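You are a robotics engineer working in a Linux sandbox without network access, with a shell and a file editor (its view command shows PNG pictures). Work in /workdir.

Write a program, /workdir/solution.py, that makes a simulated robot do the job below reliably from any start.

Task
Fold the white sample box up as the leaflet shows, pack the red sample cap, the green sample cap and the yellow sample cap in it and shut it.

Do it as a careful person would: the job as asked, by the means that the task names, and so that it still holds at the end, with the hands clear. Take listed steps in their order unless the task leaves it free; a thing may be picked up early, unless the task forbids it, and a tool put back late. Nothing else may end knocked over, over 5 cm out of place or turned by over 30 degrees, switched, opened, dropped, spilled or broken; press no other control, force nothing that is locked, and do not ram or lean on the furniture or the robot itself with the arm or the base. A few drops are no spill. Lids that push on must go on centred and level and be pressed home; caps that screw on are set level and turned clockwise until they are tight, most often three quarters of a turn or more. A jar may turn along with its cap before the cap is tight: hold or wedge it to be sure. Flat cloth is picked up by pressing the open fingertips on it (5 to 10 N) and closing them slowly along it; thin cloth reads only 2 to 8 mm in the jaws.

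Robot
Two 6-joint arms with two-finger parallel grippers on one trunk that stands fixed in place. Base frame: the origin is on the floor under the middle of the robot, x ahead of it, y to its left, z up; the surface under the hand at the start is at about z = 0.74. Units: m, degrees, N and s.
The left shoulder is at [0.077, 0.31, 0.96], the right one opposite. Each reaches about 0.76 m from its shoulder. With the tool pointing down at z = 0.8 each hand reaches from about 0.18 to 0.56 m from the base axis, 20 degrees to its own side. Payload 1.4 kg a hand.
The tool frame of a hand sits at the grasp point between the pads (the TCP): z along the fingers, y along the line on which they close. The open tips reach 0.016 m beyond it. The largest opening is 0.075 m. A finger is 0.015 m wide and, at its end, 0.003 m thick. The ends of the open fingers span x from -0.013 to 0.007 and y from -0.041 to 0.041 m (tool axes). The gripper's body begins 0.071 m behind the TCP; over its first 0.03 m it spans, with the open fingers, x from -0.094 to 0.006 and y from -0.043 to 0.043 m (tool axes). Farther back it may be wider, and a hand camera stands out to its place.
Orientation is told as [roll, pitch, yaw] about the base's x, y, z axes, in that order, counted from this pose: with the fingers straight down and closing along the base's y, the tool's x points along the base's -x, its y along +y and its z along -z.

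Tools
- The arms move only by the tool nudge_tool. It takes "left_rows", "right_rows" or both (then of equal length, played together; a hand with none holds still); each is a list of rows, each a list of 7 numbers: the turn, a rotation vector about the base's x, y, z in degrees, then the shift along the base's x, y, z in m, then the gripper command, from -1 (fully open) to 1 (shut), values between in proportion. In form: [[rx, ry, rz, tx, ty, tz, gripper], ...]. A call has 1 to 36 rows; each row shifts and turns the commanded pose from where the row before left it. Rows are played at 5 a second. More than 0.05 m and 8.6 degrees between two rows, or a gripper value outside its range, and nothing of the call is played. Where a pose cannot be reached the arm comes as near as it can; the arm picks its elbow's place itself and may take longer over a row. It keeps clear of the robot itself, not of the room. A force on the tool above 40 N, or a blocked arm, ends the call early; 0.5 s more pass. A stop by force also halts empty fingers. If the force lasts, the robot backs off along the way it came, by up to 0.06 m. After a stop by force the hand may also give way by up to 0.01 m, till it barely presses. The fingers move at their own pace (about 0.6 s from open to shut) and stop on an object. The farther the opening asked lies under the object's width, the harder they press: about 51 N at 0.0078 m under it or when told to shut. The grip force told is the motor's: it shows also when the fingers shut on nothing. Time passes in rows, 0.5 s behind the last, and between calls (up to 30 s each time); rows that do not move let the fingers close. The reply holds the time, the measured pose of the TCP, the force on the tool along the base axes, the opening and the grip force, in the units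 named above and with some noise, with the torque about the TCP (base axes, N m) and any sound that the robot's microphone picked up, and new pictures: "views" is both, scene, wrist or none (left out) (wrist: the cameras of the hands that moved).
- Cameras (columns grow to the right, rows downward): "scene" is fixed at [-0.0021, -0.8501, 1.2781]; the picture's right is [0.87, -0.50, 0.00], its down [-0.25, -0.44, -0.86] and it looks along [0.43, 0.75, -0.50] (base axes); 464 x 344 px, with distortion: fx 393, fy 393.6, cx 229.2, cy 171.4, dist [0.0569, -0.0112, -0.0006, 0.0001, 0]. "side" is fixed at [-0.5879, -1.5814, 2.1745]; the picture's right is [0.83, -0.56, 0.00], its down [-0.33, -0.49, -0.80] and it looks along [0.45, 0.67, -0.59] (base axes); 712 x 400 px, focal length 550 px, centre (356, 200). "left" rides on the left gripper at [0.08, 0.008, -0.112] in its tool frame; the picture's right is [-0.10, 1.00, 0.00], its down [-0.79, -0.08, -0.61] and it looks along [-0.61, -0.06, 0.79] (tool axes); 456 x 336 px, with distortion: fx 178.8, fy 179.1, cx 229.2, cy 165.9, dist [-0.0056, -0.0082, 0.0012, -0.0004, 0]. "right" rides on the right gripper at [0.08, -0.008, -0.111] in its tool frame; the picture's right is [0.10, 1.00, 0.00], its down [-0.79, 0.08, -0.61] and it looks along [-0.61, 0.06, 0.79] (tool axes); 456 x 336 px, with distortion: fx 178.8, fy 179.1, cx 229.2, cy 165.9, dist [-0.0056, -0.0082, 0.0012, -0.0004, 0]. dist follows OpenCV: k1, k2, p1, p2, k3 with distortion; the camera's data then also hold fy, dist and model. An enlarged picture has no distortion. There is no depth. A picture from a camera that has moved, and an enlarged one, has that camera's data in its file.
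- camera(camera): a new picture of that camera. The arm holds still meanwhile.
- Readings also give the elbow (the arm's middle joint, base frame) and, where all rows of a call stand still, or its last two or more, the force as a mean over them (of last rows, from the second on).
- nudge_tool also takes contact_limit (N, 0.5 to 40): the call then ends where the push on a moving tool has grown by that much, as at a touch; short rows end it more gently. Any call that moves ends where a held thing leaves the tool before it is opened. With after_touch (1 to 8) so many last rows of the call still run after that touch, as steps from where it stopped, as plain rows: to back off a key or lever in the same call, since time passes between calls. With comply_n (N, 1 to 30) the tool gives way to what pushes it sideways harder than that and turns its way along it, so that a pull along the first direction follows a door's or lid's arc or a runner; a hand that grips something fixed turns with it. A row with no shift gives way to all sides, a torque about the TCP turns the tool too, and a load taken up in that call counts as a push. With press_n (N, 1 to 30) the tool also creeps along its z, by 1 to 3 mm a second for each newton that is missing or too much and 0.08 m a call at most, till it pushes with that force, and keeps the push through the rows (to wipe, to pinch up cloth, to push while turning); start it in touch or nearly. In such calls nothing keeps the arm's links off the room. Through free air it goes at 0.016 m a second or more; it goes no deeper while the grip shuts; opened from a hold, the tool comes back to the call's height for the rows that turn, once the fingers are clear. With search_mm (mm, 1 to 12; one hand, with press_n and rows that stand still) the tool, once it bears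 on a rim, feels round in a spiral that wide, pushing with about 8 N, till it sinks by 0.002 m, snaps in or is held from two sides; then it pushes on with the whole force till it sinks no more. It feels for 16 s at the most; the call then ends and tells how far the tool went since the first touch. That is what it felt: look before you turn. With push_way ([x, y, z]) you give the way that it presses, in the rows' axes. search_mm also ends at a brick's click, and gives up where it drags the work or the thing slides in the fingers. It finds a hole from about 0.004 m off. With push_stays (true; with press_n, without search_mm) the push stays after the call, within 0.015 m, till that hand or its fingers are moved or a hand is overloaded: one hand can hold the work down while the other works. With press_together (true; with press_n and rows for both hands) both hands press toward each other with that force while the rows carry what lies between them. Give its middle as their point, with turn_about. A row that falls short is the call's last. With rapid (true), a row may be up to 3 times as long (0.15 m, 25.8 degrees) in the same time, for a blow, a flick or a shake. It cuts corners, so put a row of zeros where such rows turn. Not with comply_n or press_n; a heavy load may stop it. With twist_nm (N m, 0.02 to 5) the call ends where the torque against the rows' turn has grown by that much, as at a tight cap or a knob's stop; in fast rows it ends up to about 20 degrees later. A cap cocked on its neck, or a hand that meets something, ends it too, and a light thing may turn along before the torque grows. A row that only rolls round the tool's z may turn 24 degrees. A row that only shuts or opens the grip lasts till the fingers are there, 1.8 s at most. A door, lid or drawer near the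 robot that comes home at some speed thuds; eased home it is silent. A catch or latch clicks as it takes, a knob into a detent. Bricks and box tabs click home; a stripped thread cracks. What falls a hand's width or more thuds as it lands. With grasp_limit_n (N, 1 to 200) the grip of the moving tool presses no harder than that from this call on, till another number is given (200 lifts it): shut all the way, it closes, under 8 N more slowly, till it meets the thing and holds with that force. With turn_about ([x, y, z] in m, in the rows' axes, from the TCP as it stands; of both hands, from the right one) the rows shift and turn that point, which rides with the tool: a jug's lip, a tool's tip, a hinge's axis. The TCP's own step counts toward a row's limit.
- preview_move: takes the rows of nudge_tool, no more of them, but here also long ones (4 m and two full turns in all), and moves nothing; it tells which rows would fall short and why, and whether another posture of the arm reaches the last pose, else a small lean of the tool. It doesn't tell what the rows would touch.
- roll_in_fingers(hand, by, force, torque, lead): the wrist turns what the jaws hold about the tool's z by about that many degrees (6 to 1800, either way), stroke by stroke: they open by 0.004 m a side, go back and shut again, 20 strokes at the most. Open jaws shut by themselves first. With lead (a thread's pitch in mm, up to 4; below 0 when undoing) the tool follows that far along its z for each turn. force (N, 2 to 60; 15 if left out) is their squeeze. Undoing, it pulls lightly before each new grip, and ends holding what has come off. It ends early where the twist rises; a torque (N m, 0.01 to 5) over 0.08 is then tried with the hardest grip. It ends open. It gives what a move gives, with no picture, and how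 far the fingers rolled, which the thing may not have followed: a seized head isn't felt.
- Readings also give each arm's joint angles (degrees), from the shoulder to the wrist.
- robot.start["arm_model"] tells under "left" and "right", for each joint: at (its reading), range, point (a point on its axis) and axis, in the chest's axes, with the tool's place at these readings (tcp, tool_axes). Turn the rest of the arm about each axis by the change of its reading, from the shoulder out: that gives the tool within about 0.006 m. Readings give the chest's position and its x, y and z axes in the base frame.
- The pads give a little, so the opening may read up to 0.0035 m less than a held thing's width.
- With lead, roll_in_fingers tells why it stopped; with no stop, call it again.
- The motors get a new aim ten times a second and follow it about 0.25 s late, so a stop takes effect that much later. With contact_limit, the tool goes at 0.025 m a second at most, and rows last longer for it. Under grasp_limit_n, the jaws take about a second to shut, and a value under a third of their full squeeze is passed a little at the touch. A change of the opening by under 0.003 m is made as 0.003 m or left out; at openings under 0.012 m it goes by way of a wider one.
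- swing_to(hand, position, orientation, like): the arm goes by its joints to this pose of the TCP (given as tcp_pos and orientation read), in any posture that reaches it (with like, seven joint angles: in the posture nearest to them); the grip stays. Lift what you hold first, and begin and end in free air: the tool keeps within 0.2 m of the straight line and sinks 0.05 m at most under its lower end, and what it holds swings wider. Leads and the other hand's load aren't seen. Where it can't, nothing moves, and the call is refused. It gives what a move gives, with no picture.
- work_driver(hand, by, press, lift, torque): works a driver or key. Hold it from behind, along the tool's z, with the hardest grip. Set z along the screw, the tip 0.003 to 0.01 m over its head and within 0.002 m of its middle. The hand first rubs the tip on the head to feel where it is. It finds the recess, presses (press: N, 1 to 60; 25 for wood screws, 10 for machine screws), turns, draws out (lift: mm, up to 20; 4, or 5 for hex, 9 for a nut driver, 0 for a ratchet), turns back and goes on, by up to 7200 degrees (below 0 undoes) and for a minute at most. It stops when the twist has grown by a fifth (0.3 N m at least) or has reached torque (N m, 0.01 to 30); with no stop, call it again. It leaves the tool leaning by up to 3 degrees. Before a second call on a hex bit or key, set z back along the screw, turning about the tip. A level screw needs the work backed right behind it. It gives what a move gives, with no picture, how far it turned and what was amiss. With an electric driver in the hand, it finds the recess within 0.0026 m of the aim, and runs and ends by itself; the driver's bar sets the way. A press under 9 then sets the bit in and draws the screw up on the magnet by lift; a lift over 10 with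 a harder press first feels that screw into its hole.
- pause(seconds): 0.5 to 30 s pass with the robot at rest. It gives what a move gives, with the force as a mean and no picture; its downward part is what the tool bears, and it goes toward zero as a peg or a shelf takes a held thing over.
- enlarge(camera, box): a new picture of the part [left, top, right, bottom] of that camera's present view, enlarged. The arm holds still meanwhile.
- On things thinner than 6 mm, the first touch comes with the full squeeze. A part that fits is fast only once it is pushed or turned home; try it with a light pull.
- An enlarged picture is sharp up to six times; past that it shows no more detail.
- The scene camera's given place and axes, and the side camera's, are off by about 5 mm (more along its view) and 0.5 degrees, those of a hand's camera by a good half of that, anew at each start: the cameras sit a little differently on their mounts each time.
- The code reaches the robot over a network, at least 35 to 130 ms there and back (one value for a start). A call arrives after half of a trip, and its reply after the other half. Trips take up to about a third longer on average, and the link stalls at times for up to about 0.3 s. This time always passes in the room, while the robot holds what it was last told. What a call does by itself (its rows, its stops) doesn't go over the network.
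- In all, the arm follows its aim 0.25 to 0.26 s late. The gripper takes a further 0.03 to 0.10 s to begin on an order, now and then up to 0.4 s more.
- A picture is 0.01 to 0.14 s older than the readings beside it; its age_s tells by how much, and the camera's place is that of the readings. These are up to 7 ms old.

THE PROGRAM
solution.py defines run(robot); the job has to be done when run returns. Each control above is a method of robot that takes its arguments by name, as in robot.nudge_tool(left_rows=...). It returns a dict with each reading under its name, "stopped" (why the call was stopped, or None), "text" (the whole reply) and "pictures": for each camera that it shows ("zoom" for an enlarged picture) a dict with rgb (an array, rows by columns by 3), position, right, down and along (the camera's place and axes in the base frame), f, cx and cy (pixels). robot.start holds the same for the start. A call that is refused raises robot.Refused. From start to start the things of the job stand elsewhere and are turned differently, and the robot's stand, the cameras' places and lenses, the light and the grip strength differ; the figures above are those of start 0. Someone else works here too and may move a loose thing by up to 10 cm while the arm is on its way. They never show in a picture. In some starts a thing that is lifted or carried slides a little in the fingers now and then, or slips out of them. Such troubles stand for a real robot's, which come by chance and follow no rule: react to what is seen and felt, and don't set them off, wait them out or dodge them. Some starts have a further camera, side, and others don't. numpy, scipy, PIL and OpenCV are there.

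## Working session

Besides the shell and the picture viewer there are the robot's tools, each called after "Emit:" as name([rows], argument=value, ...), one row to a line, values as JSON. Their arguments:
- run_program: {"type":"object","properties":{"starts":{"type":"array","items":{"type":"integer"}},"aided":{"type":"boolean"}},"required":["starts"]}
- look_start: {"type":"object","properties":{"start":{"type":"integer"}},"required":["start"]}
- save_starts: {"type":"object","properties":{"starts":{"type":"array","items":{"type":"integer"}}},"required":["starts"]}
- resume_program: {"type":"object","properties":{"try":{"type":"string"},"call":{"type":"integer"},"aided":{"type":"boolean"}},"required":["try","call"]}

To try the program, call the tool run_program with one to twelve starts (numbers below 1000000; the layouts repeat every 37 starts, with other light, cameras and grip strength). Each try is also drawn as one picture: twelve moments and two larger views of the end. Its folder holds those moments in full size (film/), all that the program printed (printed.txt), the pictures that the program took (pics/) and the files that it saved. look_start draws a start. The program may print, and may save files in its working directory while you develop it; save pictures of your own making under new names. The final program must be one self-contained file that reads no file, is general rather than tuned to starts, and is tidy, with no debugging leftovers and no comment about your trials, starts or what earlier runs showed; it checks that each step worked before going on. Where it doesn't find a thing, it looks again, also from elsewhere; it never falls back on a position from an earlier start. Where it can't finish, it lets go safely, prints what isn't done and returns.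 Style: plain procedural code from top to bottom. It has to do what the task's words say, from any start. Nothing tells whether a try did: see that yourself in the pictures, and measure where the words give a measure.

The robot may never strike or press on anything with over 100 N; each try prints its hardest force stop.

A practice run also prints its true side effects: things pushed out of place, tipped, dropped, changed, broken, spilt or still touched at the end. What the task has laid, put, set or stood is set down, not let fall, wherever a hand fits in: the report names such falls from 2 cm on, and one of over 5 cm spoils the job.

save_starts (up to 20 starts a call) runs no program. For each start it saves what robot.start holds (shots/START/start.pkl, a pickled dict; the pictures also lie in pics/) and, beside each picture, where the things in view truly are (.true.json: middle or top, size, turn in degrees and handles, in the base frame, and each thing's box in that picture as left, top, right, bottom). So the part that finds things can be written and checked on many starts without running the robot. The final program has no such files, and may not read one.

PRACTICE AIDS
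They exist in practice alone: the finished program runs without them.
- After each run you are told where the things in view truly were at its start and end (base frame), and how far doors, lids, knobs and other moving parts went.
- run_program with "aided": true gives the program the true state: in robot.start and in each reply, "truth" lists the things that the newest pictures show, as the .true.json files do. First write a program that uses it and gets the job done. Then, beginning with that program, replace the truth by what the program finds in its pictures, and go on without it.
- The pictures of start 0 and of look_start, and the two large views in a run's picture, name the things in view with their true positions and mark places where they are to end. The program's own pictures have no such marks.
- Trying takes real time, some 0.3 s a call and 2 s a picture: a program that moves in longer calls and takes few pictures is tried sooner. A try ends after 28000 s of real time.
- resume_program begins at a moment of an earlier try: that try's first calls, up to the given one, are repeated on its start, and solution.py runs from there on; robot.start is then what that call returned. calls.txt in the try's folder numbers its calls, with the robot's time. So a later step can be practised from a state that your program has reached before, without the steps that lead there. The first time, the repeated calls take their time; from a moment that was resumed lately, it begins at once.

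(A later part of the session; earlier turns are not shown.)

```bash
cd /workdir; head -75 runs/004_start0/printed.txt | cut -c1-260 | grep -v '^left_\|^chest'; head -5 runs/004_start0/calls.txt; ls runs/004_start0/pics runs/004_start0/film
```

```text
start 0.0 [0.3373, -0.2051, 0.9525] [0.3, 0.0, -0.1] [0.0, 0.5, -0.3] 0.0751 [16.3, 13.9, 0.0, 95.2, 70.8, 89.7, 16.3] None
zero 1.0 [0.3374, -0.2051, 0.9525] [0.4, 0.0, -0.1] [-0.3, -0.4, -0.3] 0.0751 [16.2, 13.9, 0.0, 95.2, 70.8, 89.7, 16.3] None
zero 1.9 [0.3374, -0.2051, 0.9525] [0.4, 0.0, -0.1] [0.5, 0.1, -0.1] 0.0751 [16.2, 13.9, 0.0, 95.2, 70.8, 89.7, 16.3] None
zero 2.9 [0.3374, -0.2051, 0.9525] [0.4, 0.0, -0.1] [0.5, -0.6, -0.5] 0.0751 [16.2, 13.9, 0.0, 95.2, 70.8, 89.7, 16.3] None
clock: 2.9
right_tcp_pos: [0.3374, -0.2051, 0.9525]
right_orientation: [0.4, 0.0, -0.1]
right_contact_force: [0.5, -0.6, -0.5]
right_mean force: [0.45, -0.2, 0.11]
right_ft_torque: [-0.01, 0.02, -0.02]
right_gripper_width: 0.0751
right_grasp_force: 0.2
right_joint angles: [16.2, 13.9, 0.0, 95.2, 70.8, 89.7, 16.3]
right_elbow: [0.1401, -0.2769, 1.216]
right joints allow a turn about the tool's z of: [100.0, -140.0]
dict_keys(['stopped', 'text', 'clock', 'left_tcp_pos', 'left_orientation', 'left_contact_force', 'left_mean force', 'left_ft_torque', 'left_gripper_width', 'left_grasp_force', 'left_joint angles', 'left_elbow', 'right_tcp_pos', 'right_orientation', 'right_cont
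(0.02, 0, 0) 3.7 [0.3561, -0.2058, 0.9518] [0.4, -0.2, -0.1] [-0.8, -1.2, -1.6] 0.0751 [15.3, 17.7, 0.0, 90.6, 71.5, 89.7, 15.4] None
(0.02, 0, 0) 4.5 [0.3757, -0.206, 0.9519] [0.4, -0.2, -0.1] [-1.0, -0.4, -0.7] 0.0751 [14.5, 21.9, 0.0, 84.7, 73.1, 89.7, 14.7] None
(-0.02, 0, 0) 5.3 [0.3573, -0.2073, 0.9506] [0.3, 0.2, -0.1] [1.9, 0.4, 0.1] 0.0751 [15.0, 18.2, 0.0, 90.2, 71.7, 89.7, 15.1] None
(-0.02, 0, 0) 6.0 [0.3372, -0.2092, 0.9511] [0.3, 0.3, 0.0] [1.0, 0.6, 0.8] 0.0751 [15.6, 13.9, 0.0, 95.6, 70.7, 89.7, 15.6] None
(0, 0.02, 0) 6.8 [0.337, -0.187, 0.9533] [0.5, -0.2, 0.0] [0.2, -1.0, 0.7] 0.0751 [19.2, 14.8, 0.0, 93.9, 71.0, 89.6, 19.3] None
(0, -0.02, 0) 7.6 [0.3359, -0.2049, 0.9507] [0.3, 0.4, -0.1] [-0.3, 0.1, 0.8] 0.0751 [16.4, 14.0, 0.0, 95.6, 70.7, 89.7, 16.5] None
(0, 0, -0.02) 8.4 [0.3377, -0.2053, 0.9338] [0.4, -0.3, -0.1] [0.4, -0.7, 1.1] 0.0751 [16.3, 14.2, 0.0, 99.1, 66.3, 89.7, 16.4] None
(0, 0, -0.02) 9.2 [0.3365, -0.2061, 0.914] [0.4, -0.2, -0.1] [0.1, 0.5, 1.0] 0.0751 [16.2, 14.9, 0.0, 102.8, 62.0, 89.7, 16.3] None
(0, 0, 0.02) 10.0 [0.337, -0.2056, 0.9312] [0.2, 0.4, -0.1] [-1.4, -0.4, -0.6] 0.0751 [16.2, 14.8, 0.0, 99.0, 66.5, 89.7, 16.3] None
(0, 0, 0.02) 10.8 [0.3378, -0.2039, 0.951] [0.3, 0.3, 0.0] [0.6, -0.4, -1.3] 0.0751 [16.4, 14.3, 0.0, 95.0, 70.8, 89.7, 16.4] None
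(0.002, 0, 0) 11.5 [0.3384, -0.204, 0.9514] [0.3, 0.1, 0.0] [-0.7, -1.0, 0.1] 0.0751 [16.4, 14.4, 0.0, 94.9, 70.8, 89.7, 16.4] None
(0.002, 0, 0) 12.3 [0.341, -0.2039, 0.9527] [0.4, -0.1, -0.1] [0.0, -0.6, -0.7] 0.0751 [16.3, 14.6, 0.0, 94.3, 70.9, 89.7, 16.4] None
(0.002, 0, 0) 13.1 [0.3423, -0.2045, 0.953] [0.4, -0.1, -0.1] [-0.6, 0.1, -0.3] 0.0751 [16.1, 14.8, 0.0, 93.9, 71.0, 89.7, 16.2] None
(0.002, 0, 0) 13.8 [0.3439, -0.2042, 0.9519] [0.4, -0.1, -0.1] [-0.2, -0.4, 0.1] 0.0751 [16.1, 15.3, 0.0, 93.6, 71.0, 89.7, 16.2] None
(0, 0, -0.002) 14.7 [0.3447, -0.204, 0.9518] [0.4, -0.3, -0.1] [-0.3, 1.1, 0.5] 0.0751 [16.1, 15.3, 0.0, 93.6, 70.8, 89.7, 16.2] None
(0, 0, -0.002) 15.5 [0.3451, -0.2047, 0.951] [0.4, -0.3, -0.1] [0.0, -0.3, 0.2] 0.0751 [16.0, 15.3, 0.0, 93.8, 70.5, 89.7, 16.1] None
(0, 0, -0.002) 16.2 [0.3457, -0.2044, 0.9485] [0.4, -0.3, -0.1] [0.4, -0.1, 1.2] 0.0751 [16.0, 15.4, 0.0, 94.1, 70.0, 89.7, 16.1] None
(0, 0, -0.002) 17.0 [0.3454, -0.2041, 0.9467] [0.4, -0.3, -0.1] [-0.3, 0.6, 0.1] 0.0751 [16.0, 15.5, 0.0, 94.4, 69.7, 89.7, 16.1] None
pause 19.5 [0.3454, -0.2041, 0.9467] [0.4, -0.3, -0.1] [-0.4, -0.2, 1.1] 0.0751 [16.0, 15.5, 0.0, 94.4, 69.7, 89.7, 16.1] None
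go 22.1 [0.4423, -0.2048, 0.8449] [0.3, 0.0, -0.1] [-1.9, -0.4, -0.1] 0.0751 [12.4, 41.5, 0.0, 79.0, 59.4, 89.7, 12.6] None
right hand would fall short: row 1 (row 1: joint 4 at its end (1 is at the shoulder); short by 0.215 m and 0.0 degrees; no clear posture reaches the last pose from here)
touch 27.0 [0.4454, -0.2056, 0.7603] [0.4, 0.1, -0.1] [-0.3, -0.1, 0.8] 0.0 [12.2, 50.2, 0.0, 84.3, 45.6, 89.6, 12.3] stopped in row 21 (right hand): the force on the tool changed by as much as was asked; the commanded pose now lies on the row's line, as far a
clock: 27.0
right_tcp_pos: [0.4454, -0.2056, 0.7603]
right_orientation: [0.4, 0.1, -0.1]
right_contact_force: [-0.3, -0.1, 0.8]
right_ft_torque: [-0.05, 0.04, -0.02]
right_gripper_width: 0.0
right_grasp_force: 39.1
right_joint angles: [12.2, 50.2, 0.0, 84.3, 45.6, 89.6, 12.3]
right_elbow: [0.2781, -0.2529, 1.129]
right joints allow a turn about the tool's z of: [110.0, -130.0]
stopped in row 21 (right hand): the force on the tool changed by as much as was asked; the commanded pose now lies on the row's line, as far along as the tool got
zero 28.1 [0.4453, -0.2051, 0.7603] [0.4, 0.1, 0.0] [-0.6, -0.3, 0.0] 0.0 [12.3, 50.2, 0.0, 84.3, 45.6, 89.6, 12.3] None
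zero 29.3 [0.4453, -0.2051, 0.7603] [0.4, 0.1, 0.0] [0.1, 0.4, 0.1] 0.0 [12.3, 50.2, 0.0, 84.3, 45.6, 89.6, 12.3] None
zero 30.5 [0.4453, -0.2051, 0.7603] [0.4, 0.1, 0.0] [0.2, 0.1, 1.0] 0.0 [12.3, 50.2, 0.0, 84.3, 45.6, 89.6, 12.3] None
down 31.6 [0.4461, -0.2052, 0.7591] [0.4, -0.1, -0.1] [-0.1, 0.2, 0.8] 0.0 [12.3, 50.2, 0.0, 84.5, 45.1, 89.6, 12.3] None
down 32.8 [0.4461, -0.205, 0.7589] [0.4, 0.0, 0.0] [-1.3, -0.4, 1.6] 0.0 [12.3, 50.4, 0.0, 84.2, 45.3, 89.6, 12.3] None
1 1.0 s nudge_tool
2 1.9 s nudge_tool
3 2.9 s nudge_tool
4 3.7 s nudge_tool
5 4.5 s nudge_tool
runs/004_start0/film:
00_0s.png
01_5s.png
02_11s.png
03_16s.png
04_22s.png
05_27s.png
06_27s.png
07_33s.png
08_39s.png
09_45s.png
10_50s.png
11_54s.png

runs/004_start0/pics:
000_left.json
000_left.png
000_right.json
000_right.png
000_scene.json
000_scene.png
000_side.json
000_side.png
026_right.json
026_right.png
026_scene.json
026_scene.png
028_right.json
028_right.png
028_scene.json
028_scene.png
042_zoom.json
042_zoom.png
```

```bash
cd /workdir; cat > dev/base.py <<'E'
import numpy as np, cv2, pickle, time, json
from scipy.spatial.transform import Rotation as Rot
R0=np.diag([-1.,1,-1])
HANDS=('left','right')
S={}
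def rv(v): return Rot.from_rotvec(np.radians(np.asarray(v,float))).as_matrix()
def Rz(a): return rv([0,0,a])
def Rx(a): return rv([a,0,0])
def Ry(a): return rv([0,a,0])
def unit(v):
    v=np.asarray(v,float); return v/np.linalg.norm(v)
def read_pose(r,h):
    return np.array(r[h+'_tcp_pos']), Rot.from_euler('xyz',r[h+'_orientation'],degrees=True).as_matrix()@R0
def init(robot):
    S['robot']=robot; S['r']=robot.start
    S['cmd']={h:list(read_pose(robot.start,h)) for h in HANDS}
    S['grip']={h:-1.0 for h in HANDS}
def frame(z,y):
    z=unit(z); y=np.asarray(y,float); y=unit(y-z*(y@z)); return np.column_stack([np.cross(y,z),y,z])
def rows_to(h,p,R,g,n):
    p0,Ra=S['cmd'][h]
    w=np.degrees(Rot.from_matrix(R@Ra.T).as_rotvec())
    return [[*(w/n),*((p-p0)/n),g]]*n
def go(v=0.03,wv=8,views=None,hold=0,**tg):
    n=1
    for h,(p,R,g) in tg.items():
        p0,Ra=S['cmd'][h]
        n=max(n,int(np.ceil(np.linalg.norm(np.array(p)-p0)/v)),int(np.ceil(np.degrees(Rot.from_matrix(R@Ra.T).magnitude())/wv)))
    rows={h:rows_to(h,np.array(p,float),R,g,n)+[[0,0,0,0,0,0,g]]*hold for h,(p,R,g) in tg.items()}
    n+=hold
    for i in range(0,n,36):
        kw={h+'_rows':[[float(x) for x in r] for r in rows[h][i:i+36]] for h in rows}
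        if views and i+36>=n: kw['views']=views
        r=S['robot'].nudge_tool(**kw); S['r']=r
        if r['stopped']: print('STOP',r['stopped'])
    for h,(p,R,g) in tg.items(): S['cmd'][h]=[np.array(p,float),R]; S['grip'][h]=g
    return r
def project(pic,P):
    d=np.asarray(P,float)-pic['position']
    x=d@pic['right']/(d@pic['along']); y=d@pic['down']/(d@pic['along'])
    if pic.get('dist') is not None:
        k1,k2,p1,p2,k3=pic['dist']; r2=x*x+y*y; k=1+k1*r2+k2*r2*r2+k3*r2**3
        x,y=x*k+2*p1*x*y+p2*(r2+2*x*x),y*k+p1*(r2+2*y*y)+2*p2*x*y
    return np.stack([pic['f']*x+pic['cx'],pic.get('fy',pic['f'])*y+pic['cy']],-1)
def zoom(cam,P,rad):
    pic=S['robot'].start['pictures'][cam]
    u=project(pic,P); k=rad*pic['f']/((np.asarray(P)-pic['position'])@pic['along'])
    H,W=pic['rgb'].shape[:2]
    box=[max(0,u[0]-k*1.33),max(0,u[1]-k),min(W,u[0]+k*1.33),min(H,u[1]+k)]
    r=S['robot'].enlarge(camera=cam,box=[int(b) for b in box]); S['r']=r
    return r['pictures']['zoom']
def show(tag,h):
    r=S['r']; p,R=read_pose(r,h); pc,Rc=S['cmd'][h]
    print(tag,h,r['clock'],'p',p.round(4),'err',((p-pc)*1000).round(1),np.degrees(Rot.from_matrix(R@Rc.T).as_rotvec()).round(1),'F',r[h+'_contact_force'],'w',r[h+'_gripper_width'],'q',r[h+'_joint angles'])
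E
cat > dev/e1.py <<'E'
def run(robot):
    init(robot)
    cam=robot.start['pictures']['scene']; c=cam['position']
    p=np.array([0.36,-0.42,0.93])
    log=[]
    view=unit(p+[0,0,0.03]-c)
    hz=unit(np.cross(view,[0,0,1])); dn=np.cross(view,hz)
    if dn[2]>0: dn=-dn
    out=[]
    for name,y in [('alongy',view),('alongx',-hz)]:
        R=frame(dn,y)
        for g in (-1,1):
            go(right=(p,R,g),hold=3); show(name,'right')
            z=zoom('scene',p-R[:,2]*0.09-R[:,0]*0.02,0.15); out.append((z,read_pose(S['r'],'right')))
            z=zoom('scene',p-R[:,2]*0.03-R[:,0]*0.02,0.06); out.append((z,read_pose(S['r'],'right')))
    pickle.dump(out,open('grip.pkl','wb'))
    go(right=(p,R0,1),hold=3)
    robot.camera(camera='right')
    robot.enlarge(camera='right',box=[170,100,290,190])
    go(right=(p,R0,-1),hold=3)
    robot.camera(camera='right')
E
cat dev/base.py dev/e1.py > solution.py
```

```text
(no output)
```

Emit:
run_program(starts=[2])

```text
start 2: the program crashed; ended at 3 s after 2 calls; force stops 0; side effects: none; picture: runs/005_start2/film.png
truly, at the start (base frame, m): white sample box middle [0.409, -0.18, 0.741], turned 172.0 degrees; red sample cap middle [0.278, 0.177, 0.753], turned 145.0 degrees; white sample box inside top [0.409, -0.182, 0.743], turned 172.0 degrees; green sample cap middle [0.496, 0.147, 0.753], turned 28.0 degrees; yellow sample cap middle [0.381, 0.129, 0.753], turned 1.0 degrees; white sample box right side middle [0.298, -0.164, 0.741], turned to 0.0 degrees (shut 90.0, open 0.0); white sample box right front ear middle [0.315, -0.048, 0.741], turned to -0.0 degrees (shut 90.0, open 0.0); white sample box front wall middle [0.426, -0.064, 0.741], turned to -0.0 degrees (shut 90.0, open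 0.0); white sample box right back ear middle [0.282, -0.28, 0.741], turned to 0.0 degrees (shut 90.0, open 0.0); purple paste jar middle [0.235, 0.345, 0.759], turned -90.0 degrees; white sample box inner wall middle [0.434, -0.007, 0.741], turned to 0.0 degrees (shut 90.0, open 0.0); white sample box wall top middle [0.43, -0.035, 0.741], turned to -0.0 degrees (shut 90.0, open 0.0); white sample box back wall middle [0.393, -0.296, 0.741], turned to -0.0 degrees (shut 90.0, open 0.0); white sample box left side middle [0.52, -0.196, 0.741], turned to 0.0 degrees (shut 90.0, open 0.0); teal box middle [0.42, 0.43, 0.767], turned -90.0 degrees; white sample box left front ear middle [0.537, -0.08, 0.741], turned to -0.0 degrees (shut 90.0, open 0.0)
truly, at the end (base frame, m): white sample box middle [0.409, -0.18, 0.741], turned 172.0 degrees; red sample cap middle [0.278, 0.177, 0.753], turned 145.0 degrees; white sample box inside top [0.409, -0.182, 0.743], turned 172.0 degrees; green sample cap middle [0.496, 0.147, 0.753], turned 28.0 degrees; yellow sample cap middle [0.381, 0.129, 0.753], turned 1.0 degrees; white sample box lid middle [0.377, -0.407, 0.741], turned to 0.0 degrees (shut 90.0, open 0.0); white sample box right lid wing middle [0.275, -0.396, 0.741], turned to 0.0 degrees (shut 90.0, open 0.0); white sample box lid flap middle [0.362, -0.513, 0.741], turned to 0.0 degrees (shut 90.0, open 0.0); white sample box left lid wing middle [0.477, -0.425, 0.741], turned to 0.0 degrees (shut 90.0, open 0.0); white sample box back wall middle [0.393, -0.296, 0.741], turned to -0.0 degrees (shut 90.0, open 0.0); white sample box right back ear middle [0.282, -0.28, 0.741], turned to 0.0 degrees (shut 90.0, open 0.0); white sample box left back ear middle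 [0.504, -0.311, 0.741], turned to 0.0 degrees (shut 90.0, open 0.0); purple paste jar middle [0.235, 0.345, 0.759], turned -90.0 degrees; white sample box inner wall middle [0.434, -0.007, 0.741], turned to 0.0 degrees (shut 90.0, open 0.0); white sample box wall top middle [0.43, -0.035, 0.741], turned to -0.0 degrees (shut 90.0, open 0.0); white sample box right front ear middle [0.315, -0.048, 0.741], turned to -0.0 degrees (shut 90.0, open 0.0)
truly, parts that move: white sample box right side turns from 90 (shut) to 0 (open) degrees: 0 at the start, 0 to 0 on the way, 0 at the end; white sample box right front ear turns from 90 (shut) to 0 (open) degrees: -0 at the start, -0 to -0 on the way, -0 at the end; white sample box front wall turns from 90 (shut) to 0 (open) degrees: -0 at the start, -0 to -0 on the way, -0 at the end; white sample box right back ear turns from 90 (shut) to 0 (open) degrees: 0 at the start, 0 to 0 on the way, 0 at the end; white sample box inner wall turns from 90 (shut) to 0 (open) degrees: 0 at the start, 0 to 0 on the way, 0 at the end; white sample box wall top turns from 90 (shut) to 0 (open) degrees: -0 at the start, -0 to -0 on the way, -0 at the end; white sample box back wall turns from 90 (shut) to 0 (open) degrees: -0 at the start, -0 to -0 on the way, -0 at the end; white sample box left side turns from 90 (shut) to 0 (open) degrees: 0 at the start, 0 to 0 on the way, 0 at the end
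alongy right 3.2 p [ 0.3578 -0.4183  0.9303] err [-2.2  1.7  0.3] [ 0.2 -0.  -0.2] F [-0.2, 0.1, 0.2] w 0.0749 q [-17.0, 23.1, 0.0, 89.0, 70.5, 102.1, 11.8]
Traceback (most recent call last):
  File "solution.py", line 68, in run
    z=zoom('scene',p-R[:,2]*0.09-R[:,0]*0.02,0.15); out.append((z,read_pose(S['r'],'right')))
                                                                  ~~~~~~~~~^^^^^^^^^^^^^^^^
  File "solution.py", line 13, in read_pose
    return np.array(r[h+'_tcp_pos']), Rot.from_euler('xyz',r[h+'_orientation'],degrees=True).as_matrix()@R0
                    ~^^^^^^^^^^^^^^
KeyError: 'right_tcp_pos'
```

```bash
cd /workdir; sed -i "s/box=\[int(b) for b in box\]); S\['r'\]=r/box=[int(b) for b in box])/" dev/base.py; cat dev/base.py dev/e1.py > solution.py
```

```text
(no output)
```

Emit:
run_program(starts=[2], aided=true)

```text
start 2: the program ran to its end; ended at 17 s after 17 calls; force stops 0; side effects: none; picture: runs/006_start2/film.png
truly, at the start (base frame, m): white sample box middle [0.409, -0.18, 0.741], turned 172.0 degrees; red sample cap middle [0.278, 0.177, 0.753], turned 145.0 degrees; white sample box inside top [0.409, -0.182, 0.743], turned 172.0 degrees; green sample cap middle [0.496, 0.147, 0.753], turned 28.0 degrees; yellow sample cap middle [0.381, 0.129, 0.753], turned 1.0 degrees; white sample box right side middle [0.298, -0.164, 0.741], turned to 0.0 degrees (shut 90.0, open 0.0); white sample box right front ear middle [0.315, -0.048, 0.741], turned to -0.0 degrees (shut 90.0, open 0.0); white sample box front wall middle [0.426, -0.064, 0.741], turned to -0.0 degrees (shut 90.0, open 0.0); white sample box right back ear middle [0.282, -0.28, 0.741], turned to 0.0 degrees (shut 90.0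, open 0.0); purple paste jar middle [0.235, 0.345, 0.759], turned -90.0 degrees; white sample box inner wall middle [0.434, -0.007, 0.741], turned to 0.0 degrees (shut 90.0, open 0.0); white sample box wall top middle [0.43, -0.035, 0.741], turned to -0.0 degrees (shut 90.0, open 0.0); white sample box back wall middle [0.393, -0.296, 0.741], turned to -0.0 degrees (shut 90.0, open 0.0); white sample box left side middle [0.52, -0.196, 0.741], turned to 0.0 degrees (shut 90.0, open 0.0); teal box middle [0.42, 0.43, 0.767], turned -90.0 degrees; white sample box left front ear middle [0.537, -0.08, 0.741], turned to -0.0 degrees (shut 90.0, open 0.0)
truly, at the end (base frame, m): white sample box middle [0.409, -0.18, 0.741], turned 172.0 degrees; red sample cap middle [0.278, 0.177, 0.753], turned 145.0 degrees; white sample box inside top [0.409, -0.182, 0.743], turned 172.0 degrees; green sample cap middle [0.496, 0.147, 0.753], turned 28.0 degrees; yellow sample cap middle [0.381, 0.129, 0.753], turned 1.0 degrees; white sample box lid middle [0.377, -0.407, 0.741], turned to 0.0 degrees (shut 90.0, open 0.0); white sample box right lid wing middle [0.275, -0.396, 0.741], turned to 0.0 degrees (shut 90.0, open 0.0); white sample box lid flap middle [0.362, -0.513, 0.741], turned to 0.0 degrees (shut 90.0, open 0.0); white sample box left lid wing middle [0.477, -0.425, 0.741], turned to 0.0 degrees (shut 90.0, open 0.0); white sample box back wall middle [0.393, -0.296, 0.741], turned to -0.0 degrees (shut 90.0, open 0.0); white sample box right back ear middle [0.282, -0.28, 0.741], turned to 0.0 degrees (shut 90.0, open 0.0); white sample box left back ear middle [0.504, -0.311, 0.741], turned to 0.0 degrees (shut 90.0, open 0.0); purple paste jar middle [0.235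, 0.345, 0.759], turned -90.0 degrees; white sample box inner wall middle [0.434, -0.007, 0.741], turned to 0.0 degrees (shut 90.0, open 0.0); white sample box wall top middle [0.43, -0.035, 0.741], turned to -0.0 degrees (shut 90.0, open 0.0); white sample box right front ear middle [0.315, -0.048, 0.741], turned to -0.0 degrees (shut 90.0, open 0.0)
truly, parts that move: white sample box right side turns from 90 (shut) to 0 (open) degrees: 0 at the start, 0 to 0 on the way, 0 at the end; white sample box right front ear turns from 90 (shut) to 0 (open) degrees: -0 at the start, -0 to -0 on the way, -0 at the end; white sample box front wall turns from 90 (shut) to 0 (open) degrees: -0 at the start, -0 to -0 on the way, -0 at the end; white sample box right back ear turns from 90 (shut) to 0 (open) degrees: 0 at the start, 0 to 0 on the way, 0 at the end; white sample box inner wall turns from 90 (shut) to 0 (open) degrees: 0 at the start, 0 to 0 on the way, 0 at the end; white sample box wall top turns from 90 (shut) to 0 (open) degrees: -0 at the start, -0 to -0 on the way, -0 at the end; white sample box back wall turns from 90 (shut) to 0 (open) degrees: -0 at the start, -0 to -0 on the way, -0 at the end; white sample box left side turns from 90 (shut) to 0 (open) degrees: 0 at the start, 0 to 0 on the way, 0 at the end
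alongy right 3.2 p [ 0.3578 -0.4183  0.9303] err [-2.2  1.7  0.3] [ 0.2 -0.  -0.2] F [-0.2, 0.1, 0.2] w 0.0749 q [-17.0, 23.1, 0.0, 89.0, 70.5, 102.1, 11.8]
alongy right 5.4 p [ 0.3585 -0.4189  0.9302] err [-1.5  1.1  0.2] [-0.1 -0.   0.1] F [-0.1, -0.5, 0.2] w 0.0 q [-16.9, 23.1, 0.0, 89.0, 70.4, 102.4, 11.6]
alongx right 9.3 p [ 0.3594 -0.4215  0.9299] err [-0.6 -1.5 -0.1] [-0.   0.1 -0.2] F [0.9, -0.1, -0.1] w 0.0749 q [-8.8, 17.9, 0.0, 98.4, 68.1, 101.8, -69.8]
alongx right 11.6 p [ 0.3594 -0.4213  0.9299] err [-0.6 -1.3 -0.1] [ 0.   0.2 -0.2] F [-0.1, -0.8, -1.7] w 0.0 q [-8.7, 17.9, 0.0, 98.4, 68.1, 101.8, -69.8]
```

```bash
cd /workdir; cat > dev/mont.py <<'E'
import sys
from PIL import Image,ImageDraw
def mont(fs,cols,out='/workdir/pics/m.png',sc=1.0):
    ims=[Image.open(f).convert('RGB') if isinstance(f,str) else Image.fromarray(f) for f in fs]
    w=int(max(i.width for i in ims)*sc); h=int(max(i.height for i in ims)*sc)
    W=Image.new('RGB',(w*cols,h*((len(ims)+cols-1)//cols)))
    for i,im in enumerate(ims):
        im=im.resize((int(im.width*sc),int(im.height*sc)),Image.LANCZOS)
        if isinstance(fs[i],str): ImageDraw.Draw(im).text((3,3),fs[i].split('/')[-1][:-4],fill=(255,255,0))
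        W.paste(im,((i%cols)*w,(i//cols)*h))
    W.save(out)
if __name__=='__main__':
    mont(sys.argv[3:],int(sys.argv[1]),sc=float(sys.argv[2]))
E
cd runs/006_start2/pics; python3 ../../../dev/mont.py 4 1 $(ls *.png | grep -v ^000)
```

```text
(no output)
```

View /workdir/pics/m.png

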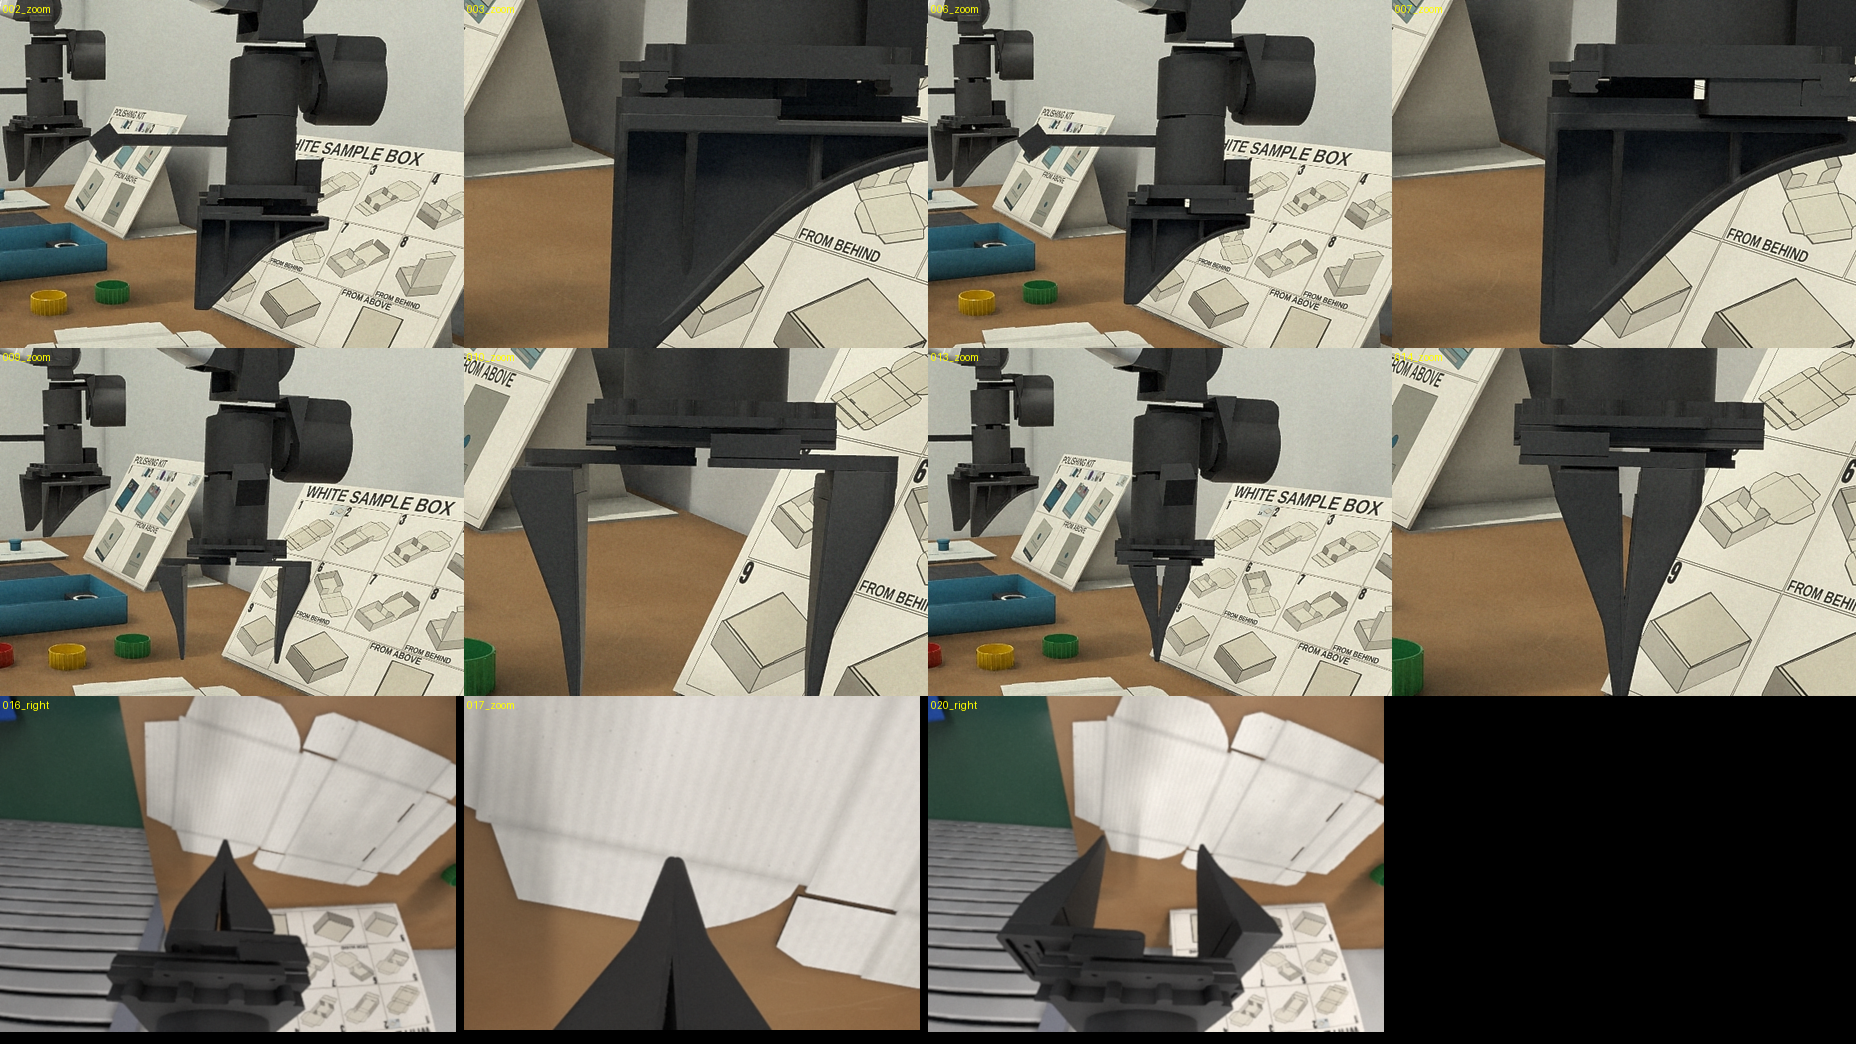

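```bash
cd /workdir; cat > dev/t1.py <<'E'
import sys; sys.path.insert(0,'/workdir/dev')
from base import *
from mont import mont
out=pickle.load(open('runs/006_start2/grip.pkl','rb'))
ims=[]
for i,(ax,lo,hi) in [(2,(0,-0.15,0.11)),(3,(0,-0.11,0.02)),(4,(1,-0.13,0.13)),(5,(1,-0.07,0.07)),(7,(1,-0.07,0.07))]:
    pic,(p,R)=out[i]
    zl=-0.26 if hi-lo>0.2 else -0.11
    n=600; a=np.linspace(lo,hi,n); st=(hi-lo)/(n-1); z=np.arange(zl,0.03,st)
    A,Z=np.meshgrid(a,z)
    P=p+A[...,None]*R[:,ax]+Z[...,None]*R[:,2]
    if ax==1: P=P+0.007*R[:,0]
    u=project(pic,P).astype(np.float32)
    im=cv2.remap(pic['rgb'],u[...,0],u[...,1],cv2.INTER_CUBIC)
    im=(255*(im/255.)**0.55).astype(np.uint8)
    step=0.02 if hi-lo>0.2 else 0.01
    for v in np.arange(-0.26,0.2,step):
        x=int(round((v-lo)/st)); y=int(round((v-zl)/st))
        cv2.line(im,(x,0),(x,len(z)),(255,0,0) if abs(v)<1e-6 else (0,160,255),1); cv2.line(im,(0,y),(n,y),(255,0,0) if abs(v)<1e-6 else (0,160,255),1)
        cv2.putText(im,str(int(round(v*1000))),(x+1,12),0,0.35,(255,255,0)); cv2.putText(im,str(int(round(v*1000))),(1,y-2),0,0.35,(255,255,0))
    ims.append(im)
mont(ims,3)
E
python3 dev/t1.py; for g in egl osmesa; do MUJOCO_GL=$g python3 -c "
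import mujoco
m=mujoco.MjModel.from_xml_string('<mujoco><worldbody><geom size=\"1\"/></worldbody></mujoco>')
r=mujoco.Renderer(m,100,100); print('ok')" 2>&1 | tail -1; done
```

```text
AttributeError: 'NoneType' object has no attribute 'eglQueryString'
AttributeError: 'NoneType' object has no attribute 'glGetError'
```

View /workdir/pics/m.png

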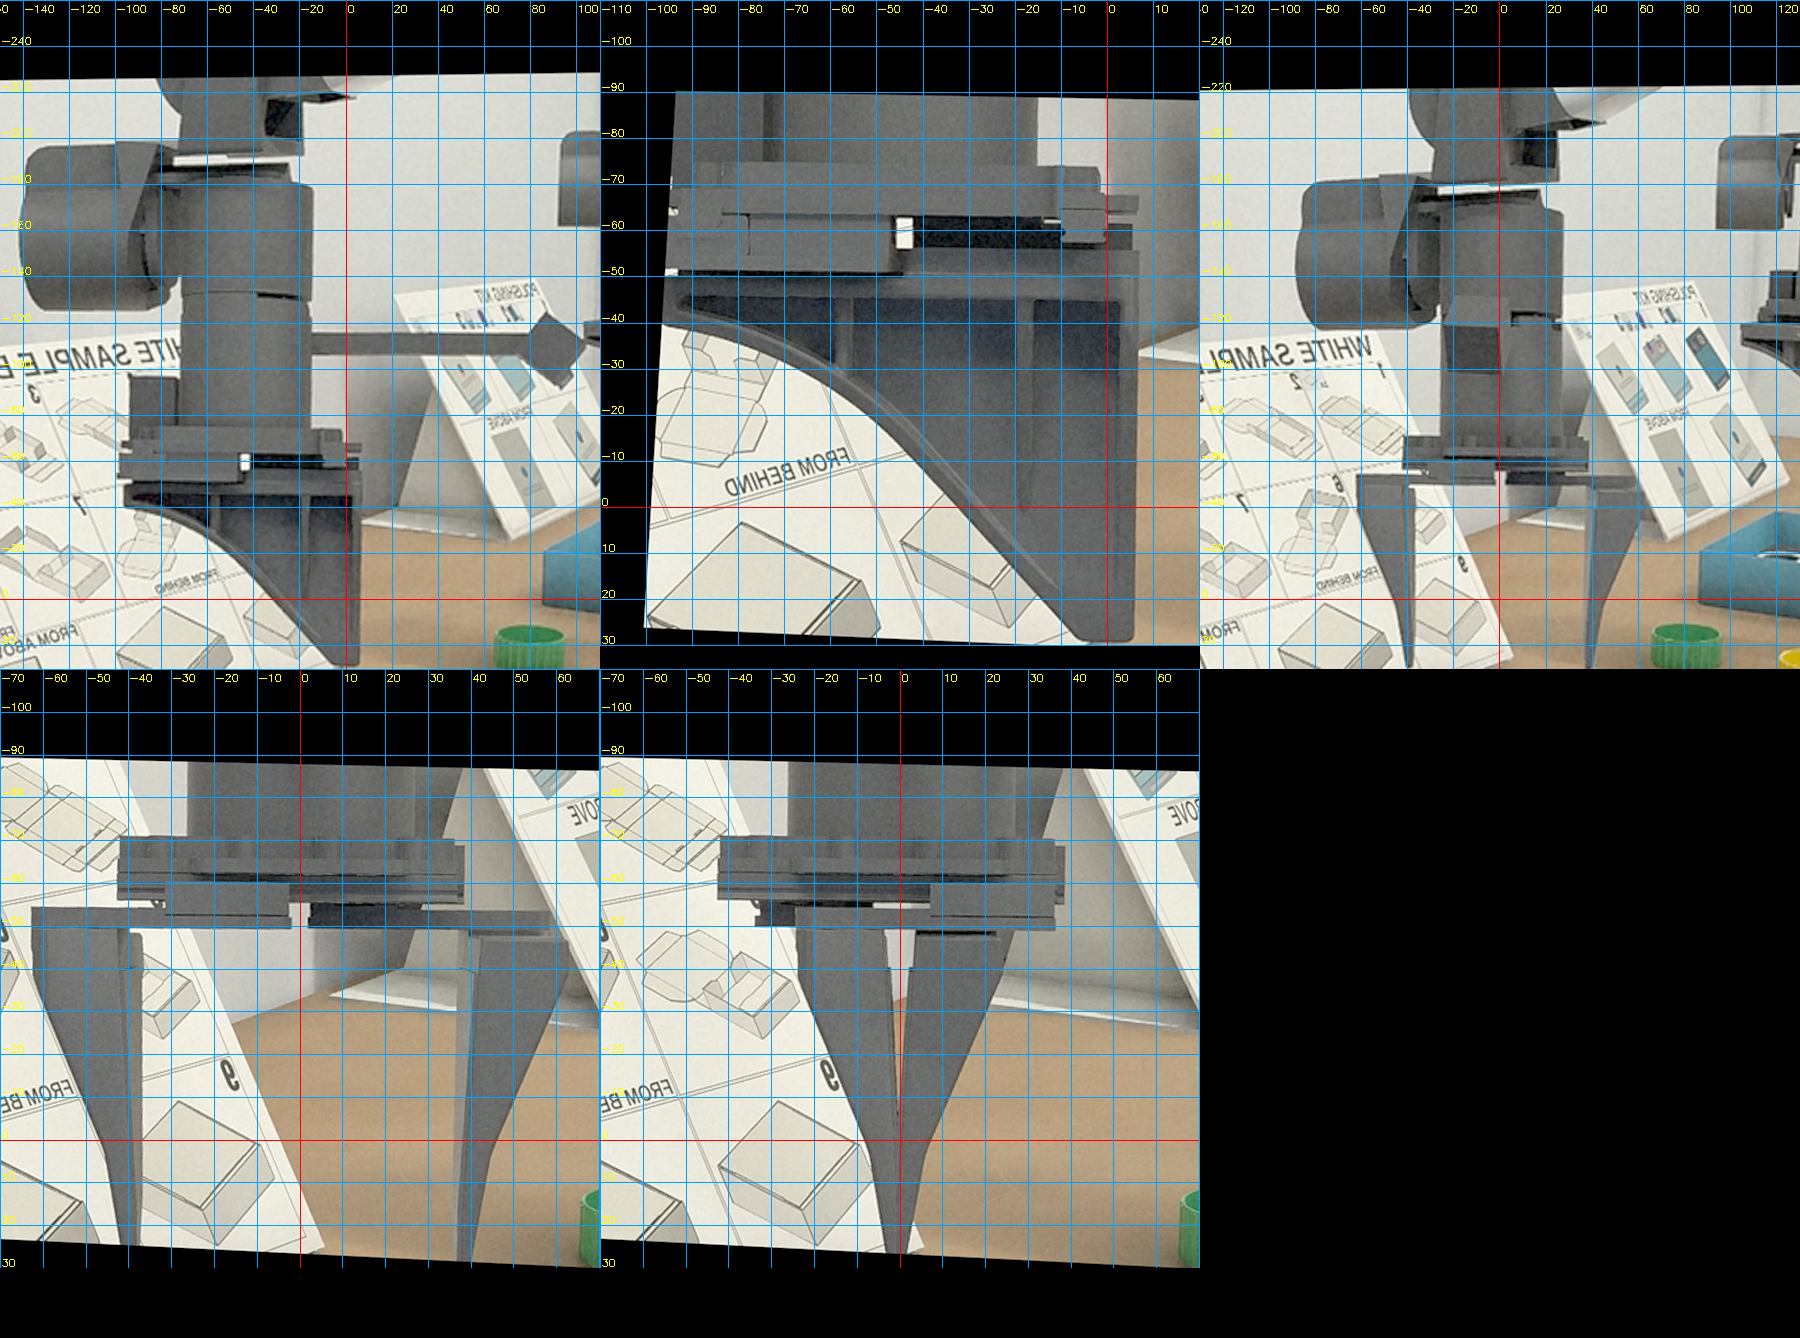

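```bash
cd /workdir; cat > dev/t2.py <<'E'
import sys; sys.path.insert(0,'/workdir/dev')
from base import *
from mont import mont
from PIL import Image
def load(f):
    d=json.load(open(f+'.json')); d={k:(np.array(v) if isinstance(v,list) else v) for k,v in d.items()}
    d['rgb']=np.array(Image.open(f+'.png').convert('RGB')); return d
if __name__=='__main__':
  ims=[]
  c=np.array([0.5333,-0.1872,0.743]); R=Rz(172.6)
  for f,(y0,y1) in [('007',(-0.22,0.10)),('008',(0.07,0.39))]:
    pic=load(f'runs/003_start0/pics/{f}_zoom')
    st=0.32/900; X,Y=np.meshgrid(np.arange(-0.16,0.16,st),np.arange(y1,y0,-st))
    P=c+X[...,None]*R[:,0]+Y[...,None]*R[:,1]
    u=project(pic,P).astype(np.float32)
    im=cv2.remap(pic['rgb'],u[...,0],u[...,1],cv2.INTER_CUBIC)
    for v in np.arange(-0.3,0.4,0.02):
        x=int(round((v+0.16)/st)); y=int(round((y1-v)/st))
        cv2.line(im,(x,0),(x,900),(0,160,255),1); cv2.line(im,(0,y),(900,y),(0,160,255),1)
        cv2.putText(im,str(int(round(v*1000))),(x+1,12),0,0.35,(255,255,0)); cv2.putText(im,str(int(round(v*1000))),(1,y-2),0,0.35,(255,255,0))
    ims.append(im)
  mont(ims,2)
E
python3 dev/t2.py
```

```text
(no output)
```

View /workdir/pics/m.png

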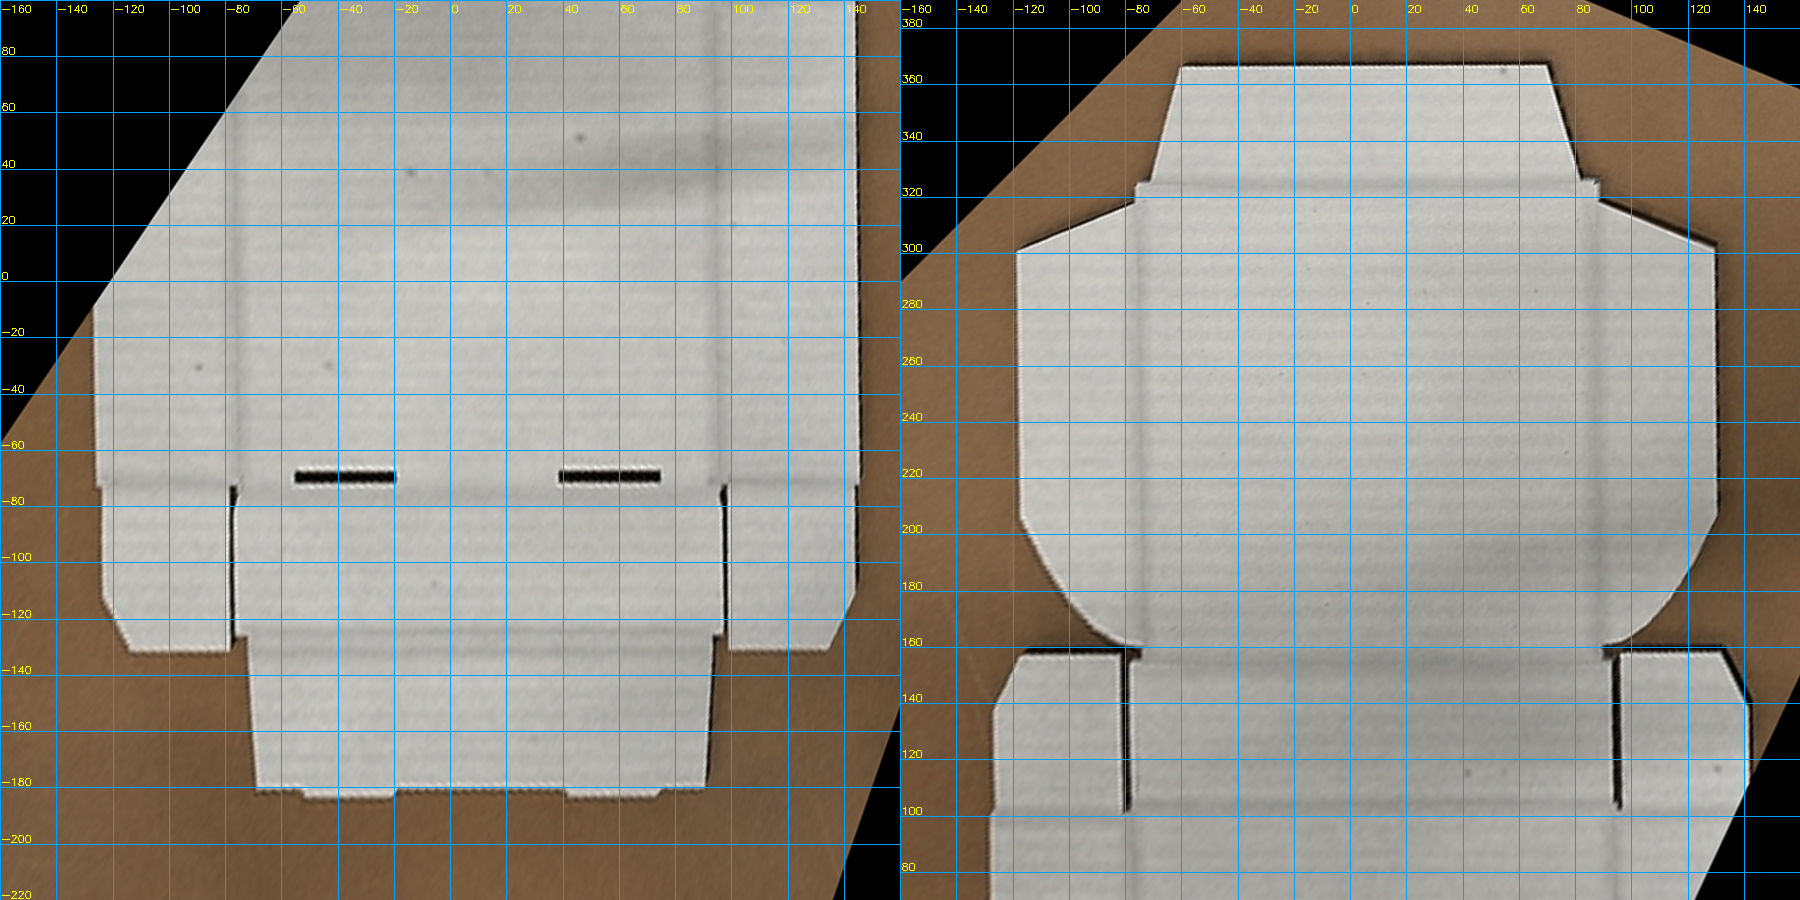

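```bash
cd /workdir; cat >> dev/base.py <<'E'
JI=[0,1,3,4,5,6]
def arm_setup(start):
    S['arm']={}
    for h in HANDS:
        m=start['arm_model'][h]; c=np.array(start['chest position']); A=np.array(start['chest axes']).T
        ax=np.array(m['axis'])[JI]@A.T; ax/=np.linalg.norm(ax,axis=1)[:,None]
        U,_,V=np.linalg.svd(A@np.array(m['tool_axes']).T)
        S['arm'][h]=dict(at=np.array(m['at'])[JI],rng=np.array(m['range'])[JI],pt=np.array(m['point'])[JI]@A.T+c,ax=ax,tcp=A@m['tcp']+c,R=U@V)
def rodr(a,t):
    K=np.array([[0,-a[2],a[1]],[a[2],0,-a[0]],[-a[1],a[0],0]]); return np.eye(3)+np.sin(t)*K+(1-np.cos(t))*K@K
def fk(h,q,full=False):
    m=S['arm'][h]; R=np.eye(3); t=np.zeros(3); pts=[]; axs=[]
    for i in range(6):
        pts.append(R@m['pt'][i]+t); axs.append(R@m['ax'][i])
        Q=rodr(m['ax'][i],np.radians(q[i]-m['at'][i]))
        t=t+R@(m['pt'][i]-Q@m['pt'][i]); R=R@Q
    p=R@m['tcp']+t; Rt=R@m['R']
    if not full: return p,Rt
    pts=np.array(pts); axs=np.array(axs)
    return p,Rt,pts,axs,np.vstack([np.cross(axs,p-pts).T,axs.T])
def ik(h,p,R,q0=None):
    m=S['arm'][h]
    if q0 is None:
        a=np.degrees(np.arctan2(p[1]-m['pt'][0][1],p[0]-m['pt'][0][0]))*m['ax'][0][2]
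        q0=[a,45,85,40,90,0]
    q=np.array(q0,float)
    for it in range(60):
        pc,Rc,_,_,J=fk(h,q,True)
        e=np.r_[p-pc,0.2*Rot.from_matrix(R@Rc.T).as_rotvec()]
        if np.linalg.norm(e)<2e-5: break
        J=J*np.array([1,1,1,.2,.2,.2])[:,None]
        dq=np.degrees(np.linalg.solve(J.T@J+1e-5*np.eye(6),J.T@e))
        q=np.clip(q+dq*min(1,20/np.abs(dq).max()),m['rng'][:,0],m['rng'][:,1])
    return q,np.linalg.norm(e)
def tilt(az,t,yaw):
    # fingers point toward azimuth az, t degrees off straight down; yaw about the vertical before tilting
    return rv(t*np.array([np.sin(np.radians(az)),-np.cos(np.radians(az)),0]))@Rz(yaw)@R0
def truth(r=None,view='side'):
    if r is None: r=S['robot'].camera(camera=view)
    T={t['name'].replace('white sample box','box').replace('box ',''):t for t in r['truth']} if isinstance(r['truth'],list) else {t['name'].replace('white sample box','box').replace('box ',''):t for t in r['truth']['things']}
    return T
def tshow(tag,T):
    b=T.get('box',{})
    print(tag,'box',b.get('centre'),b.get('yaw'),b.get('tilt'),{''.join(w[0] for w in k.split()):t['now'] for k,t in T.items() if 'now' in t and abs(t['now'])>0.5})
E
cat > dev/t3.py <<'E'
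import sys; sys.path.insert(0,'/workdir/dev')
from base import *
st=pickle.load(open('shots/2/start.pkl','rb')); arm_setup(st)
print(fk('right',[12.3,50.2,84.3,45.6,89.6,12.3])[0], [0.4453, -0.2051, 0.7603])
print(fk('right',[-8.8, 17.9,  98.4, 68.1, 101.8, -69.8])[0], [0.3594, -0.4215,  0.9299])
c=np.array([0.409,-0.18,0.74]); B=Rz(172)
for t in (20,30,40): print(ik('left',c+B@[-0.02,-0.06,0.02],tilt(-50,t,-50)))
for t in (0,20,30,40): print(ik('right',c+B@[0.14,0.03,0.02],tilt(-8,t,82)), ik('right',c+B@[0.14,0.03,0.02],tilt(-8,t,-98)))
E
python3 dev/t3.py
```

```text
[ 0.44495912 -0.20530119  0.76008026] [0.4453, -0.2051, 0.7603]
[ 0.35963767 -0.42170768  0.9301003 ] [0.3594, -0.4215, 0.9299]
(array([48.26789163, 75.28618003, 34.45379867, 50.26550229, 89.41322859,
       -1.60328253]), np.float64(1.0296090057642497e-06))
(array([48.17113894, 61.43004486, 64.75662172, 23.82299983, 89.09446985,
       -1.56103422]), np.float64(1.0880791343875617e-06))
(array([48.06810698, 54.93598044, 82.36745168,  2.70971902, 88.77003488,
       -1.45922911]), np.float64(9.607002448678501e-08))
(array([ 35.84634776,  21.28678277, 137.14761828,  21.57804495,
        90.00259664, -46.17831122]), np.float64(1.9700264360935094e-05)) (array([ 18.27314284,  13.42357915, 149.49742861,  17.08995673,
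        90.00584359, 116.24809603]), np.float64(7.0473934940848955e-06))
(array([ 45.95758338,  16.33611412, 150.45839311,   1.12560368,
       106.05357031, -37.7776725 ]), np.float64(6.873036926855911e-06)) (array([ 27.15862627,   6.36237883, 166.23710771,  -9.16532824,
       101.35736703, 118.        ]), np.float64(0.019567803048297815))
(array([ 51.76246628,  17.84165209, 155.45363062,  -9.50318621,
       115.5897409 , -33.96782249]), np.float64(7.83540327996444e-08)) (array([ 33.19529189,   9.96767914, 173.43614494, -26.88414898,
       109.22205384, 118.        ]), np.float64(0.032661786393874376))
(array([ 57.67718974,  22.5670388 , 158.98593679, -20.62014896,
       125.85054769, -30.56888718]), np.float64(1.565261153810596e-06)) (array([ 40.73620985,  23.56496296, 175.        , -51.27138824,
       119.26084355, 118.        ]), np.float64(0.04713516260258279))
```

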